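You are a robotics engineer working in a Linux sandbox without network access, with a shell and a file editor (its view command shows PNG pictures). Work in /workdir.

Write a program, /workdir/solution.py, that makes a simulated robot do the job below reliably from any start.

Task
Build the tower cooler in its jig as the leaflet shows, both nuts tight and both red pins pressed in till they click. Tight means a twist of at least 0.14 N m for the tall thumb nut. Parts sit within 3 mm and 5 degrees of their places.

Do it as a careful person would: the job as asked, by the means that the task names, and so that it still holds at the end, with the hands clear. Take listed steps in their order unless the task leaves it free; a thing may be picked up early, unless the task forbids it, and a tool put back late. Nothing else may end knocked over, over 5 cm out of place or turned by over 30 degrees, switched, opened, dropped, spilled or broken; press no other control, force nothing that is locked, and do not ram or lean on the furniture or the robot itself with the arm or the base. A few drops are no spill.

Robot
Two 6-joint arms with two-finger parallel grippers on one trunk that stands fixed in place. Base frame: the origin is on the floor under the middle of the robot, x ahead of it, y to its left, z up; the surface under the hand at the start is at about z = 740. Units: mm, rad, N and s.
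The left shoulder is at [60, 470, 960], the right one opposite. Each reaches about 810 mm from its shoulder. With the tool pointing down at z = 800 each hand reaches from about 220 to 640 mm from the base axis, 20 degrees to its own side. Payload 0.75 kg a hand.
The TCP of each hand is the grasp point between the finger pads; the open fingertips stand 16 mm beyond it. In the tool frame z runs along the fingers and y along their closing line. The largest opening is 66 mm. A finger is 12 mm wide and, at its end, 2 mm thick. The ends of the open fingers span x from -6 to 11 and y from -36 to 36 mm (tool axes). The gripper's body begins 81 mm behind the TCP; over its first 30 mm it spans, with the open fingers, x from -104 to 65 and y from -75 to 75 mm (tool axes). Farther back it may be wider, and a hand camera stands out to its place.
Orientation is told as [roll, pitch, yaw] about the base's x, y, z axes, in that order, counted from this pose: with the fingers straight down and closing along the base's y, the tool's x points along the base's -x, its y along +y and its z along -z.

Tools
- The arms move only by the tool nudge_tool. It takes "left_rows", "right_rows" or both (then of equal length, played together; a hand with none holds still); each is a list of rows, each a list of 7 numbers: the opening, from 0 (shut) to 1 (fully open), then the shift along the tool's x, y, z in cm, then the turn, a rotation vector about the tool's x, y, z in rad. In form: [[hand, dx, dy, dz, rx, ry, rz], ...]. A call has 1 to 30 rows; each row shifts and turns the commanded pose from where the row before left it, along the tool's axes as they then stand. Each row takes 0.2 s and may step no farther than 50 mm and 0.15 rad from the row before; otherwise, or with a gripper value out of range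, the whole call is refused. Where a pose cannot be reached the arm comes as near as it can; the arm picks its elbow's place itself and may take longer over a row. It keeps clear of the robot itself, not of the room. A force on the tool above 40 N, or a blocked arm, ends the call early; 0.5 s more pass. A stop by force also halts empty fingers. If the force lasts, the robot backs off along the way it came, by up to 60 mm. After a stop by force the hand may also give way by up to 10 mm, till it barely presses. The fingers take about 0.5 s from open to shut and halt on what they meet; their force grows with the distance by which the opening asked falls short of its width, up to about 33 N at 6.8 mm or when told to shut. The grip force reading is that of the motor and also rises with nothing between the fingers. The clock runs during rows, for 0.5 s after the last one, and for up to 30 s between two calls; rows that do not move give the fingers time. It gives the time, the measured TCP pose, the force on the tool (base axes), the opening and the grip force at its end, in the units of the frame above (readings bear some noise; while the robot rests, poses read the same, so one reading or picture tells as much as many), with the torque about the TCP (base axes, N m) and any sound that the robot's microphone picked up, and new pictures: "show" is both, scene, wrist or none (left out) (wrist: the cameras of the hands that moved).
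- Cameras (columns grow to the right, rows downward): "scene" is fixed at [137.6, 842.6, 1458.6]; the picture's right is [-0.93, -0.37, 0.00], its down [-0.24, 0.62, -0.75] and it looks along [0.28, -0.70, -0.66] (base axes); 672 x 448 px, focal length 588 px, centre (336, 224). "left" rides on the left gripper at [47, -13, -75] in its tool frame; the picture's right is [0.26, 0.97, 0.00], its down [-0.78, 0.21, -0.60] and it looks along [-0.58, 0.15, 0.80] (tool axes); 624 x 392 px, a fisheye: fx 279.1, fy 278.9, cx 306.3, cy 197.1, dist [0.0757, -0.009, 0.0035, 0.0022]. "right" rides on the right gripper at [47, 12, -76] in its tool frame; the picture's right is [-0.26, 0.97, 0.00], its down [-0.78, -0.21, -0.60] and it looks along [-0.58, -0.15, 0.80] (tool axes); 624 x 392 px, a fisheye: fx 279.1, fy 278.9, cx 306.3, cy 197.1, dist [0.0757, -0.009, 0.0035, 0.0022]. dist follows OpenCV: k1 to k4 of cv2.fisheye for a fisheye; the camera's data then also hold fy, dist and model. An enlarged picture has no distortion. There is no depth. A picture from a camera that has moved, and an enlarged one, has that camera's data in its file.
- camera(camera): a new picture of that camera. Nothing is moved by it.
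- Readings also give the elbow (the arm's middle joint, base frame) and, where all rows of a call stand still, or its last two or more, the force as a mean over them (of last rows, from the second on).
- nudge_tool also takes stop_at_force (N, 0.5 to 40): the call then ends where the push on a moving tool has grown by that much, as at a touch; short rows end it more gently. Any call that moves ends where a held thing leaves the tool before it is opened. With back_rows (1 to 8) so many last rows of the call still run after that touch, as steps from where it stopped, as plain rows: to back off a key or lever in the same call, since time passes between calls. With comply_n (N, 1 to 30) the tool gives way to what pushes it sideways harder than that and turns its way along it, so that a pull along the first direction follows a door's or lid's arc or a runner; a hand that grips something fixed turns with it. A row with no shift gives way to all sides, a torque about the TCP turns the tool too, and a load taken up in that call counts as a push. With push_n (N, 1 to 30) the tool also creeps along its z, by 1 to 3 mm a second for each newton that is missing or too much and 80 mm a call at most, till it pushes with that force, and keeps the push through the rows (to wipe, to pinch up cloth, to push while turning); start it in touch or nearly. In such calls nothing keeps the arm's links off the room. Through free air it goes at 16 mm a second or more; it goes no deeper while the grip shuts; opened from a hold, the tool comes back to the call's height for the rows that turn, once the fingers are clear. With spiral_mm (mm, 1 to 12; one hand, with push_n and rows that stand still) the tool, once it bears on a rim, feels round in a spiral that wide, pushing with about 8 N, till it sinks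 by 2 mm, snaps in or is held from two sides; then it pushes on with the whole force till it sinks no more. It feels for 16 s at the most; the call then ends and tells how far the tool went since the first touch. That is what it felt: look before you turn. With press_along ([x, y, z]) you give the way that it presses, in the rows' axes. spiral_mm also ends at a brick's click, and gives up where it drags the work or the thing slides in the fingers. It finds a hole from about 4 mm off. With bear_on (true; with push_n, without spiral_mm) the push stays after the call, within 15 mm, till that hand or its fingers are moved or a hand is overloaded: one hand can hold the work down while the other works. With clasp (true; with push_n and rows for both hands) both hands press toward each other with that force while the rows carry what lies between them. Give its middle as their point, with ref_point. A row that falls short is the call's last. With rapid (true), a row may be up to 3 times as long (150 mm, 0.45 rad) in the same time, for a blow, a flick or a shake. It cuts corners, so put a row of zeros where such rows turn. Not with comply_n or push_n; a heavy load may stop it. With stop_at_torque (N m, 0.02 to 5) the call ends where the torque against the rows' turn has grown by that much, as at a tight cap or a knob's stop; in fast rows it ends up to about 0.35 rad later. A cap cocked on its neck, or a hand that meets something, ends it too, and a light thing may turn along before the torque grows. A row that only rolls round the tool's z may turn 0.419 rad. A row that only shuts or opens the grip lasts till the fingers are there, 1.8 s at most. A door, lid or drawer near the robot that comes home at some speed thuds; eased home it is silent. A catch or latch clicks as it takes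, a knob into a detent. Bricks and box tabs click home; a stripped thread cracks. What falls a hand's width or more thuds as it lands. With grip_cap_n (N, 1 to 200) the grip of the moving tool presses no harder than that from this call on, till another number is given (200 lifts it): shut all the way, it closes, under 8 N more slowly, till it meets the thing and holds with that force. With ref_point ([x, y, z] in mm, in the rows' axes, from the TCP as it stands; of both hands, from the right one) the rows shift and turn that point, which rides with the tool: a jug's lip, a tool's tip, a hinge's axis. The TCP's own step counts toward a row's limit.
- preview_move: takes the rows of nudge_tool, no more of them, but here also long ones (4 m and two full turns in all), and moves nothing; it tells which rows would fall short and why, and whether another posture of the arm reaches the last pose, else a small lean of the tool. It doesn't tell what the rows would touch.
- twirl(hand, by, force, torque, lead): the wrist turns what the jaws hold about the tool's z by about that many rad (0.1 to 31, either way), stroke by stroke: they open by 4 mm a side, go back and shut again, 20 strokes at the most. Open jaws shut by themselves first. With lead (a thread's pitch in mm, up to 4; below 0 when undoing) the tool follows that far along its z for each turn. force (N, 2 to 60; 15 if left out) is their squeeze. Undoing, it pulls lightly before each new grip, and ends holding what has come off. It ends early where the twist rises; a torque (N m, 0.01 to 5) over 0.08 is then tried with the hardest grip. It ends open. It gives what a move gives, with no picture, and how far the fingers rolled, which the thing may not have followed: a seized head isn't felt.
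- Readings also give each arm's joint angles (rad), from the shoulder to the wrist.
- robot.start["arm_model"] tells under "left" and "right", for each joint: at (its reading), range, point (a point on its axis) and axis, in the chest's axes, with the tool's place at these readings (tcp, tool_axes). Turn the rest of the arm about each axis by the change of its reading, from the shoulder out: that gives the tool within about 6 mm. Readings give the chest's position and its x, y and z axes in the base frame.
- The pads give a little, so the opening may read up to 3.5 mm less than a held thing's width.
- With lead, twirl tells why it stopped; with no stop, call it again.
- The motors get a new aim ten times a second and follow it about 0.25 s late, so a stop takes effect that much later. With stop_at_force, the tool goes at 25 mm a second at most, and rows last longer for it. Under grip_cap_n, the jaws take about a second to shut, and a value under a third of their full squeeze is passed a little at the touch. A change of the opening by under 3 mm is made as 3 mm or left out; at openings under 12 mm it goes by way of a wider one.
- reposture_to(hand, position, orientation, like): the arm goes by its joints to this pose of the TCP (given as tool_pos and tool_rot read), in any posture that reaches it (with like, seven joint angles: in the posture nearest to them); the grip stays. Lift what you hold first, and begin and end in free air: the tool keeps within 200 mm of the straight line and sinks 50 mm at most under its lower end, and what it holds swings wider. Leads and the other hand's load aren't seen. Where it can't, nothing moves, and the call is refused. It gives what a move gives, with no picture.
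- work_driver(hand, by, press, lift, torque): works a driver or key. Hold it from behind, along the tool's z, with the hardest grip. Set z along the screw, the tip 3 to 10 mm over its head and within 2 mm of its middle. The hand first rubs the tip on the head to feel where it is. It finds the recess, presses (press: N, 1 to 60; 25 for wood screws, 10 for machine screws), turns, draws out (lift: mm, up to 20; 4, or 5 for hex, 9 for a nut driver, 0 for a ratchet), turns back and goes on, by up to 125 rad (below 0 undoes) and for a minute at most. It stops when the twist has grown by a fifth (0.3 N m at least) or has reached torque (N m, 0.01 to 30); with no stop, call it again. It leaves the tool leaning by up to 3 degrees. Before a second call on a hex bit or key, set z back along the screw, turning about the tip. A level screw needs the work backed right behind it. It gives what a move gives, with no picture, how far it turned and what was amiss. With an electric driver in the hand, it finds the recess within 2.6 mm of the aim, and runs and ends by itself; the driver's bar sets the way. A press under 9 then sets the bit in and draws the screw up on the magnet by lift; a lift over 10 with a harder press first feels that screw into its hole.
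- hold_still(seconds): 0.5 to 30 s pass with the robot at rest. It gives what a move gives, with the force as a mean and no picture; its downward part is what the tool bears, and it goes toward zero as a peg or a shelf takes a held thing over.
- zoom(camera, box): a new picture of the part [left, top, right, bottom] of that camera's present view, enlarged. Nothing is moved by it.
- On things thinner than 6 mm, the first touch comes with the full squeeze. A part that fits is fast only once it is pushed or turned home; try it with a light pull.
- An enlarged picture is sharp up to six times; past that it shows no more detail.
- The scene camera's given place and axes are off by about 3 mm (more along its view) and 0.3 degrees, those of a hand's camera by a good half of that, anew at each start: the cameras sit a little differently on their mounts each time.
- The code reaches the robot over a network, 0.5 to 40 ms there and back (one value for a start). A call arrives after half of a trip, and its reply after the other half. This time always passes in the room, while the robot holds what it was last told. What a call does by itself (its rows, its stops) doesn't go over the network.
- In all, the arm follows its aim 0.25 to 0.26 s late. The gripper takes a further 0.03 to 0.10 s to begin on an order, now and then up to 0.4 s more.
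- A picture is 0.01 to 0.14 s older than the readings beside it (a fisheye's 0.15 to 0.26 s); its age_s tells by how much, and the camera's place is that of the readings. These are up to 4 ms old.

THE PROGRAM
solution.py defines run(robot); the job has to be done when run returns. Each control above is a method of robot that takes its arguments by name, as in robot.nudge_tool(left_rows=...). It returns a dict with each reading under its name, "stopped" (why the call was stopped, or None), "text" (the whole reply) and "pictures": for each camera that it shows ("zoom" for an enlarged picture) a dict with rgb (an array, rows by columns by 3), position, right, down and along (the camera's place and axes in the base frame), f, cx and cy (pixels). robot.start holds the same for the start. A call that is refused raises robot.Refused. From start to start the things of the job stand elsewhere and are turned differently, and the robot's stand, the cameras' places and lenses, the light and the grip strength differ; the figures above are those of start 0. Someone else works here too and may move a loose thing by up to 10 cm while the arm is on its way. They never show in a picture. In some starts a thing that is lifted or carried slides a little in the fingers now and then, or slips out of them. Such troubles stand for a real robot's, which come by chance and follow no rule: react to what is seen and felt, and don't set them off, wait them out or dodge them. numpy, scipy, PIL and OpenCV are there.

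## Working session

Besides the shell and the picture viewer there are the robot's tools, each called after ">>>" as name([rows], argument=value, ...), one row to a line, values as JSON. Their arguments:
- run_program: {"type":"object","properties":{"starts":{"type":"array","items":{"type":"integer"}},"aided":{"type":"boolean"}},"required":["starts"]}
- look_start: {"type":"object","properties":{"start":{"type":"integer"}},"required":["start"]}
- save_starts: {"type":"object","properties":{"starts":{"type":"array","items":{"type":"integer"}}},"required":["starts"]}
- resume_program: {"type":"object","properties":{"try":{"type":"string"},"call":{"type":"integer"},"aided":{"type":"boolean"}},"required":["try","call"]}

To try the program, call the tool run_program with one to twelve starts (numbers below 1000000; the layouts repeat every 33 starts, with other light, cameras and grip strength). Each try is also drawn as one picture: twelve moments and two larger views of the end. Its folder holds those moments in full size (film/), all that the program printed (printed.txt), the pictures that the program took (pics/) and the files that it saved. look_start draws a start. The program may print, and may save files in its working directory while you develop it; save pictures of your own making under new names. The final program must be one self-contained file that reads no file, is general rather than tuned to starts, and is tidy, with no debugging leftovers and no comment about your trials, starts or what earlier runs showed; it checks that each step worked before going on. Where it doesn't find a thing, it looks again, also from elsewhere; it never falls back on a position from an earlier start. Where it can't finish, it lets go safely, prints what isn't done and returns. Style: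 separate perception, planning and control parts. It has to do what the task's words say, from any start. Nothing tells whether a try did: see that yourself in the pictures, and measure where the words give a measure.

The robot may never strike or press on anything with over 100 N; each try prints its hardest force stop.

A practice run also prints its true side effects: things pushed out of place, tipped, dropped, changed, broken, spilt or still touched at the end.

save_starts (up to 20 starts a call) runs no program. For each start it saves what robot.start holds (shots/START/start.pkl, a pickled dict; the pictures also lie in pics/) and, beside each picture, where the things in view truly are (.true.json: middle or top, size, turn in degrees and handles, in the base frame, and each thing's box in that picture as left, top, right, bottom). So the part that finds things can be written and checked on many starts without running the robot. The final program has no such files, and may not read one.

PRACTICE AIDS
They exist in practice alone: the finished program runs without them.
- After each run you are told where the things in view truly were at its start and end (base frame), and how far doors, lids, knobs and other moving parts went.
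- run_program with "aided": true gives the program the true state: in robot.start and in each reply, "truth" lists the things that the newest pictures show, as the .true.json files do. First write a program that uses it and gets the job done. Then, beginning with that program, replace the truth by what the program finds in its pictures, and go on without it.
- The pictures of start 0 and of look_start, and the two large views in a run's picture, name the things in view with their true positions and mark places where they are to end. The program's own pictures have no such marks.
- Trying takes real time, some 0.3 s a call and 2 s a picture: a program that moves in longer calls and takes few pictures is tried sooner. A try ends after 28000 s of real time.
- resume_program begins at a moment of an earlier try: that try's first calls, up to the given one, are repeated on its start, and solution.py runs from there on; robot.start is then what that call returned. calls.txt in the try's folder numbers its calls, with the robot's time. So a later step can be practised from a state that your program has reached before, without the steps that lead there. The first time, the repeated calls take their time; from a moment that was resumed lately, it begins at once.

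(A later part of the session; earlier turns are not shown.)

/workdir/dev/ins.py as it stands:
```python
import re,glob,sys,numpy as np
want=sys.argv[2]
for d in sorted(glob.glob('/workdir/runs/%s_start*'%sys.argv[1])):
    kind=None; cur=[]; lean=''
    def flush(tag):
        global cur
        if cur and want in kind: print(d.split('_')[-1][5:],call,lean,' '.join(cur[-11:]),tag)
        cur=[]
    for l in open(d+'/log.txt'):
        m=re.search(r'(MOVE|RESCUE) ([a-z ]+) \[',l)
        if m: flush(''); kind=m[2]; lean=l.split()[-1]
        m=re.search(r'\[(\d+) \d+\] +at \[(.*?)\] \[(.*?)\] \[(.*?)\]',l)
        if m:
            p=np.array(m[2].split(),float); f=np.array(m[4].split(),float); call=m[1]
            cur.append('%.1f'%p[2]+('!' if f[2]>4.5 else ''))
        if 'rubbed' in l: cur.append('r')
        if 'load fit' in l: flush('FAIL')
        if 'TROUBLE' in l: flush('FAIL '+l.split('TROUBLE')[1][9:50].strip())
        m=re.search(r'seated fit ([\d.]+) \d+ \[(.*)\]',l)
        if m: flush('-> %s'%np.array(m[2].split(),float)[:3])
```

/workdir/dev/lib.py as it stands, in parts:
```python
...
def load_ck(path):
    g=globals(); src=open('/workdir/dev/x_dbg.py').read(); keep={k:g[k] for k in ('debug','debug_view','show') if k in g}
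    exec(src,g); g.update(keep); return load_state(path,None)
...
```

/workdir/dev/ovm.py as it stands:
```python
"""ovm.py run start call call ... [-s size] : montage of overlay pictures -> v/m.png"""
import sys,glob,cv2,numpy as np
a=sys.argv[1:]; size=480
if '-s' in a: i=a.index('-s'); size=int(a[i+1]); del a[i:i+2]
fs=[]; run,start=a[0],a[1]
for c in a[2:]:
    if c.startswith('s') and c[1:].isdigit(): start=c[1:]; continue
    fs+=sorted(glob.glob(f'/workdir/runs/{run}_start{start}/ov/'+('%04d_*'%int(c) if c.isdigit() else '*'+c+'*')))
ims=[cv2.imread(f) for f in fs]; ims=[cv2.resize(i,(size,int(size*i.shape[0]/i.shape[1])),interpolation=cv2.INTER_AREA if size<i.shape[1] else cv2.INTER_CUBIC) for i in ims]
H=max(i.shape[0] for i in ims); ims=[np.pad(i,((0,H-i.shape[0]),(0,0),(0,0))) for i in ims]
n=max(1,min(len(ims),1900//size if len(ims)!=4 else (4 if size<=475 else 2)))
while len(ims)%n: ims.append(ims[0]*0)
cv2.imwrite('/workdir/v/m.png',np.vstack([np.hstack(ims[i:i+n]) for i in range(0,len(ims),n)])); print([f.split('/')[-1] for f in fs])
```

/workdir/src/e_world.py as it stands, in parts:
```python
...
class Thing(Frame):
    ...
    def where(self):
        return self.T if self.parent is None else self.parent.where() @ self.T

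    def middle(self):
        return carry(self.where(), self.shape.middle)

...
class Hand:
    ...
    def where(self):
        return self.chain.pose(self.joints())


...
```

View /workdir/v/m.png

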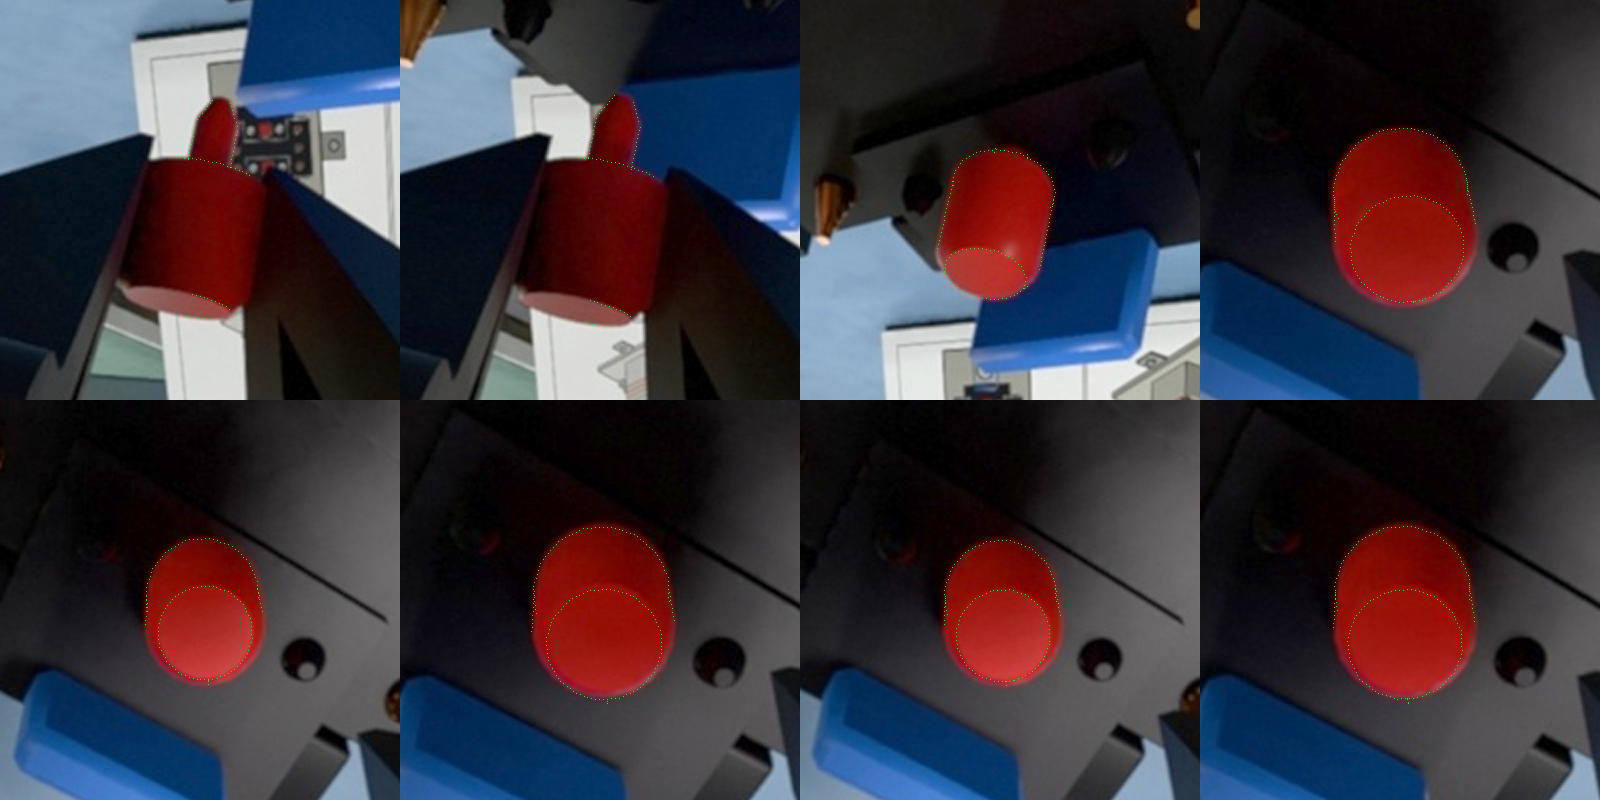

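```bash
cd /workdir; python3 dev/ins.py 022 pack; python3 dev/ins.py 022 cover;  python3 dev/ins.py 022 fan; dev/lg 022 0 | awk '/CHECKPOINT 8/,0' | grep -E "MOVE|TROUBLE|gripped|pick fit|seated|STOPPED|poke|DRAG" | cut -c1-150 | head -40
```

```text
0 719 14.0 52.3 44.4 35.5 27.3 20.0 11.3 7.6 2.0 -2.1 -4.8 -8.0 FAIL
0 739 14.0 58.1 50.2 41.9 33.4 26.3 17.6 9.8 5.7 0.8 -3.1 -7.0 FAIL
0 759 14.0 61.4 53.0 44.2 36.6 29.6 21.4 13.2 7.9 3.8 -0.0 -5.0 FAIL the copper pack would not go into its sea
0 819 7.0 53.7 45.6 36.9 27.9 21.1 13.4 7.9 2.6 -1.5 -4.5 -7.8 FAIL
0 831 7.0 73.5 70.1 69.3! r 69.1! 69.2! r 69.2! FAIL
0 852 7.0 57.8 49.4 41.7 33.8 23.7 16.7 9.3 4.5 -0.9 -3.1 -6.5 FAIL the copper pack would not go into its sea
0 894 35.0 57.7 51.4 43.5 32.9 25.2 17.1 9.8 4.7 1.0 -2.6 -6.4 FAIL
0 916 35.0 51.9 42.4 35.7 30.3 18.6 11.7 7.7 0.9 -0.6 -4.2 -7.2 FAIL
0 936 35.0 57.8 52.9 46.2 37.3 30.3 22.8 13.7 7.7 3.4 -0.1 -5.0 FAIL the copper pack would not go into its sea
0 981 35.0 64.5 62.0 53.0 41.3 33.7 26.9 18.3 10.1 6.6 0.7 -2.5 -> [0. 0. 0.]
4 574 21.0 62.2 54.9 44.1 37.5 30.9 22.4 13.8 8.7 5.0 0.7 0.5! -> [0.4 0.2 0.6]
4 626 0.0 67.6 61.9 54.6 46.4 38.5 29.6 22.1 12.9 9.2 5.7 0.8 -> [-0.7 -0.5  0.3]
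4 661 0.0 49.2 45.8 37.8 28.8 21.2 15.0 9.8 5.3 2.2! r 1.3! -> [-0.8 -0.2  0.5]
4 694 42.0 52.9 46.9 44.5 36.0 27.9 19.9 11.8 7.9 4.7 1.7 1.4! -> [-0.7  0.1  1.2]
4 727 42.0 46.5 44.9 38.1 35.0 30.9 21.8 13.9 7.0 1.5 -0.5 -0.3 -> [0.9 0.4 0.9]
4 760 42.0 41.0 33.9 31.7 28.5 20.9 12.1 7.8 2.4 2.3 r 1.9 -> [-1.   0.2  0.9]
4 790 42.0 32.1 29.9 29.1 28.8 25.4 21.3 17.0 8.9 5.0 1.8! -> [-1.1  0.1  0.8]
7 503 14.0 70.7 61.5 54.2 46.1 38.2 29.0 21.7 13.6 9.1 4.8 1.0! -> [0.1 0.3 1.3]
7 536 14.0 66.0 62.5 55.5 45.6 37.8 30.0 21.4 13.7 9.5 4.6 0.3 -> [0.3 0.7 0.1]
7 568 14.0 61.8 56.8 49.7 45.0 36.3 29.8 21.3 12.4 7.9 3.9 0.6! -> [0.4 0.8 0.4]
7 600 14.0 53.9 49.0 44.4 36.3 29.0 19.8 13.1 7.0 3.8 0.1 0.1! -> [0. 0. 0.]
7 647 7.0 45.5 43.8 39.5 33.4 28.1 20.4 10.6 6.1 1.8 0.4 -> [0.8 0.5 0.3]
7 677 21.0 39.2 36.2 30.9 26.6 19.6 10.2 6.2 1.1 -0.1 -0.1! -> [0.8 0.3 0.4]
7 706 28.0 30.4 26.7 22.9 18.9 10.0 4.7 0.5 0.5 -> [-0.4 -0.2  0.7]
4 817 42.0 21.8 17.7 12.1 10.0 6.0 0.7 -0.5! -> [-0.6 -0.9 -0.6]
7 736 14.0 22.2 20.2 19.9 17.4 12.7 9.0 3.2 -0.0 -0.8! -> [-0.8 -0.4 -0.9]
4 844 7.0 11.4 10.4 8.4 5.1! r 5.1! -2.4! -> [-0.3  0.1 -1.3]
4 871 14.0 12.6 9.0 4.3 3.1! r 3.0! 2.8! r -2.0! -> [-0.4 -0.2 -0.5]
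7 763 14.0 13.4 10.6 8.0 4.3 -0.7 -1.7! -> [-0.4 -0.4 -1.9]
7 789 21.0 12.3 9.9 8.3 4.3 -0.8 -1.8! -> [-0.9 -0.2 -1.9]
[686 916] MOVE copper pack [259.41 121.52 744.19] left direct 0.5 lean 14.0 14.0
[688 919] pick fit copper pack 0.91 500 [ 0.1 -2.2 -0. -0. -0. 0.2]
[694 924] gripped 49.1 32.8 [-0.3 0.7 1. -0.2 -0.2 0.1]
[760 978] TROUBLE Mishap('the copper pack would not go into its seat')
[770 989] MOVE copper pack [531.04 229.78 744.2 ] left direct 1.4 lean 7.0 7.0
[772 995] pick fit copper pack 0.9 500 [ 0.4 -0.3 0.1 -0. 0. 0.1]
[778 1000] gripped 0.0 25.1 [-5.6 -0.7 -6.1 -0.1 -1. 0.1]
[780 1004] TROUBLE Misplaced('a copper pack is not where it was')
[784 1009] MOVE copper pack [470.06 183.09 744.2 ] left direct 1.5 lean 7.0 7.0
[787 1017] pick fit copper pack 0.84 500 [-0. -0.8 0. -0. 0. 0.1]
[793 1022] gripped 49.1 33.1 [ 0.1 -0.7 0.7 0.1 0. 0. ]
[853 1081] TROUBLE Mishap('the copper pack would not go into its seat')
[863 1092] MOVE copper pack [308.72 5.3 744.2 ] right direct 2.6 lean 35.0 35.0
[866 1100] pick fit copper pack 0.92 500 [ 0. -0.6 -0. -0. -0. -0. ]
[872 1105] gripped 49.0 33.2 [ 0.2 0.3 0.8 0. -0.1 -0.1]
[937 1158] TROUBLE Mishap('the copper pack would not go into its seat')
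[948 1173] MOVE copper pack [350.35 -89.33 744.2 ] right direct 2.5 lean 35.0 35.0
[950 1179] pick fit copper pack 0.87 500 [ 0.6 -0.1 -0. 0. 0. 0.2]
[956 1185] gripped 49.1 32.8 [ 0.9 0.4 -1.8 -0.3 -0.2 -0.2]
[984 1211] seated fit 0.21 343 [0. 0. 0. 0. 0. 0.]
[986 1216] seated fit 0.74 484 [-0.6 -0.8 -7. -0.4 0.2 -0.2]
[986 1216] TROUBLE Mishap('the copper pack cannot be pushed down')
```

```bash
cd /workdir; dev/lg 022 0 | awk '/CHECKPOINT 7/,/CHECKPOINT 8/' | grep -v eased| cut -c1-150 | head -40; dev/lg 022 0 | grep -E "^.(77[3-8]|95[1-6]) " | cut -c1-100;  grep -n "^6[4-8][0-9] " runs/022_start0/calls.txt | head -0; python3 dev/ovm.py 022 0 $(ls runs/022_start0/ov | cut -c1-4 | awk '$1>640 && $1<700' | uniq) 986 -s 380
```

```text
[653 881] CHECKPOINT 7 call 653 cpu 35 wall 998
[653 881] MOVE copper pack [568.23 200.76 744.21] left direct 0.5 lean 14.0 14.0
[655 887] pick fit copper pack 0.91 500 [-0.2 1.3 0. 0. 0. 0.2]
[661 892] gripped 49.1 32.8 [1.1 0.2 1. 0. 0.5 0.1]
[664 896] load fit 0.59 500 [ 0.7 -0.8 -1.4 -2.1 2.1 0. ]
[664 896] jig fit 0.66 226 [461.1 45.69 740. ]
[664 896] guide 0.84 84 [-0.34 -0.09 -0.47]
[664 896] guide 0.84 82 [-0.02 0.21 0.03]
[664 896] guide 0.8 83 [0.14 0.16 0.19]
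[665 898] EXTRA nudge_tool {'stopped in row 3 (left hand)': 'the held thing left the tool; the commanded pose is now the measured one'}
[665 898] STOPPED nudge_tool stopped in row 3 (left hand): the held thing left the tool; the commanded pose is now the measured one
[666 898] TROUBLE Mishap('the copper pack slipped out of the left hand')
[669 900] jig fit 0.31 218 [461.13 45.71 740.02]
[669 900] seated fit 0.37 315 [0. 0. 0. 0. 0. 0.]
[671 904] jig fit 0.38 290 [461.13 45.72 740.02]
[671 904] seated fit 0.86 500 [-1. 3.4 77.3 0.2 0.3 -1. ]
[671 904] poke left 7.999999999999981
[673 907] jig fit 0.66 213 [461.02 45.76 740.02]
[673 907] pick fit copper pack 0.81 500 [-0. 0.2 0. -0.2 -0.4 0.1]
[681 913] pushed 4 [-1.19 1.25 15.26] [-3. 1.1 9.1] t: 913.2
left_tool_pos: [460.2, 58.5, 887.6]
left_tool_rot: False
[682 914] pushed 7 [-1.29 1.25 15.26] [ 1. -1.5 9.5] t: 914.3
left_tool_pos: [460.1, 58.5, 887.6]
left_tool_rot: False
[685 916] jig fit 0.64 222 [461.01 45.78 740.01]
[685 916] seated fit 0.53 409 [ 1.1 -0.6 0. 0. -1.1 -0.8]
[686 916] CHECKPOINT 8 call 686 cpu 38 wall 1033
[774 997] eased [-0.61 0.02 -0.25] 1.7
[775 998] eased [-1.09 0.31 -0.58] 1.6
[776 998] eased [0.03 0.22 2.01] 3.9
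[777 999] eased [ 2.39 -1.17 7.12] 9.9
[778 1000] gripped 0.0 25.1 [-5.6 -0.7 -6.1 -0.1 -1. 0.1]
[952 1181] eased [0.92 0.52 0.5 ] 1.3
[953 1182] eased [ 0.2 -1.37 -0.8 ] 1.3
[954 1183] eased [0.14 0.98 0.41] 1.3
[955 1183] eased [-0.77 1.86 0.89] 11.8
[956 1185] gripped 49.1 32.8 [ 0.9 0.4 -1.8 -0.3 -0.2 -0.2]
['0652_seated8.jpg', '0653_peek.jpg', '0655_pick9.jpg', '0664_over0.jpg', '0669_seated1.jpg', '0671_seated2.jpg', '0673_pick3.jpg', '0685_seated4.jpg', '0686_peek.jpg', '0688_pick5.jpg', '0697_over6.jpg', '0986_seated6.jpg']
```

View /workdir/v/m.png

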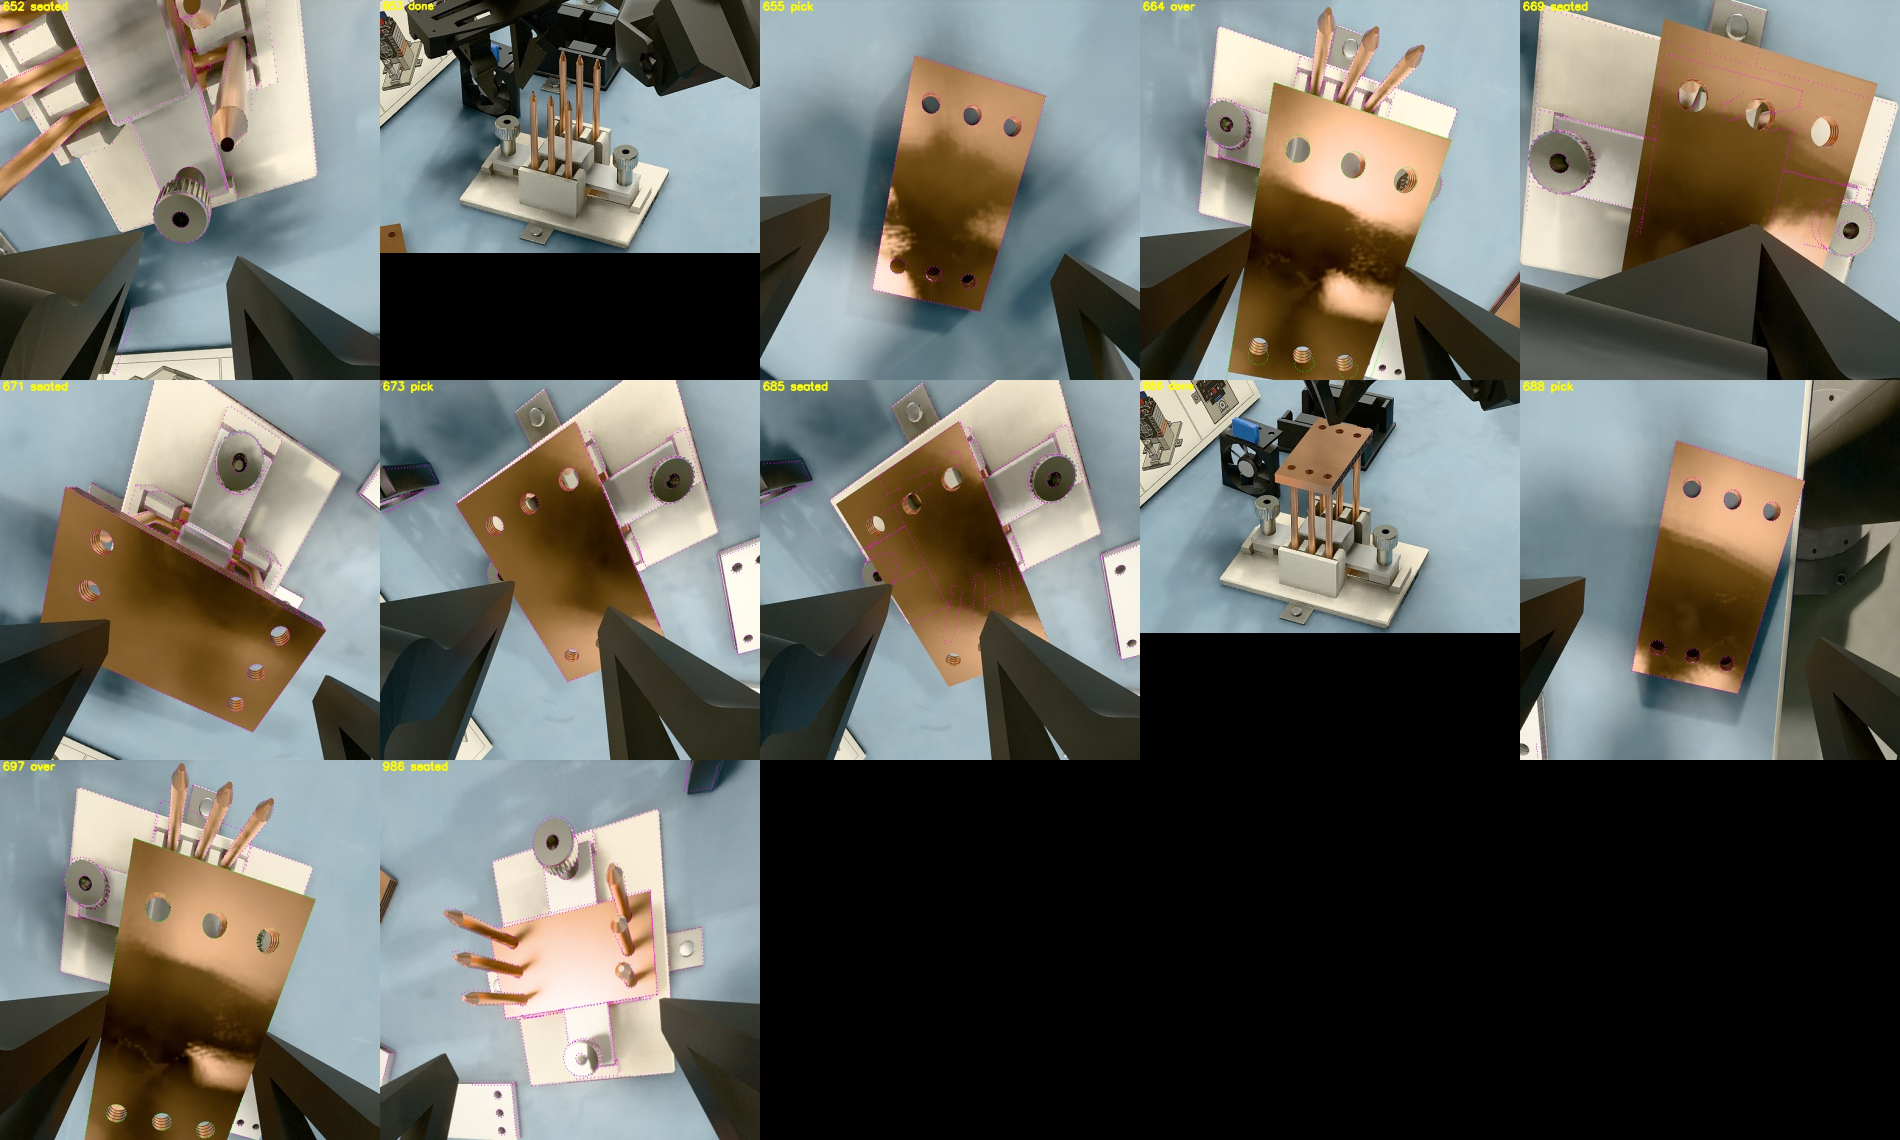

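```bash
cd /workdir; grep -E "blob.*nut|gone" runs/022_start8/log.txt | sed 's/  */ /g' | cut -c1-100; dev/lg 022 8 | tail -18 | grep -v "^ " | cut -c1-150; grep -h "heard" runs/022_start*/log.txt | cut -c1-100; cat > dev/p5.py <<'E'
from lib import *
job=load_ck('/workdir/runs/022_start8/ck_06.pkl'); w=job.world
for t in w.things: 
    if t.parent is None: print(t.kind,t.middle().round(),t.where()[:3,2].round(2))
E
cd dev; python3 p5.py; python3 ovm.py 022 8 288 scan -s 380
```

```text
[44 73] blob [221. 326.] 434 thumb nut 0.57 0.7 [466. -43.]
[44 73] blob [499. 351.] 370 thumb nut 0.46 0.65 [470. -46.]
[44 73] blob [ 31. 383.] 433 thumb nut 0.69 0.77 [472. -45.]
[44 73] blob [345. 469.] 476 thumb nut 0.72 0.72 [ 545. -509.]
[286 339] blob [409. 331.] 490 thumb nut 0.57 0.57 [ 599. -204.]
[469 605] seated fit 0.68 192 [-0.1 -0.5 -1.2 0.2 -0.5 0.1]
[470 605] CHECKPOINT 6 call 470 cpu 40 wall 712
[470 605] Traceback (most recent call last):
<run_path>.Stuck: a thumb nut is out of reach

[936 1142] EXTRA nudge_tool {'heard': 'snap'}
[832 1023] EXTRA nudge_tool {'heard': 'snap'}
jig [ 515. -153.  763.] [-0. -0.  1.]
leaflet [ 835. -113.  906.] [0. 0. 1.]
pipe rack [ 584. -353.  758.] [-0. -0.  1.]
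copper pack [358. -54. 744.] [-0. -0.  1.]
aluminium pack [413. 145. 744.] [-0.  0.  1.]
aluminium pack [321. 152. 744.] [ 0. -0.  1.]
aluminium pack [512. 142. 744.] [-0. -0.  1.]
aluminium pack [547.  10. 744.] [-0. -0.  1.]
red pin [ 622. -211.  747.] [ 1.   -0.02 -0.  ]
cover [629. 108. 748.] [-0. -0.  1.]
aluminium pack [458. 277. 744.] [-0. -0.  1.]
fan [ 388. -417.  781.] [-0.  0.  1.]
red pin [ 494. -454.  747.] [-0.12 -0.99 -0.  ]
copper pack [ 681. -119.  744.] [-0. -0.  1.]
pin block [ 602. -507.  748.] [-0.  0.  1.]
fan [ 398. -600.  781.] [0. 0. 1.]
thumb nut [ 614. -196.  751.] [0.91 0.42 0.  ]
['0288_pick8.jpg', '0286_scan7.jpg']
```

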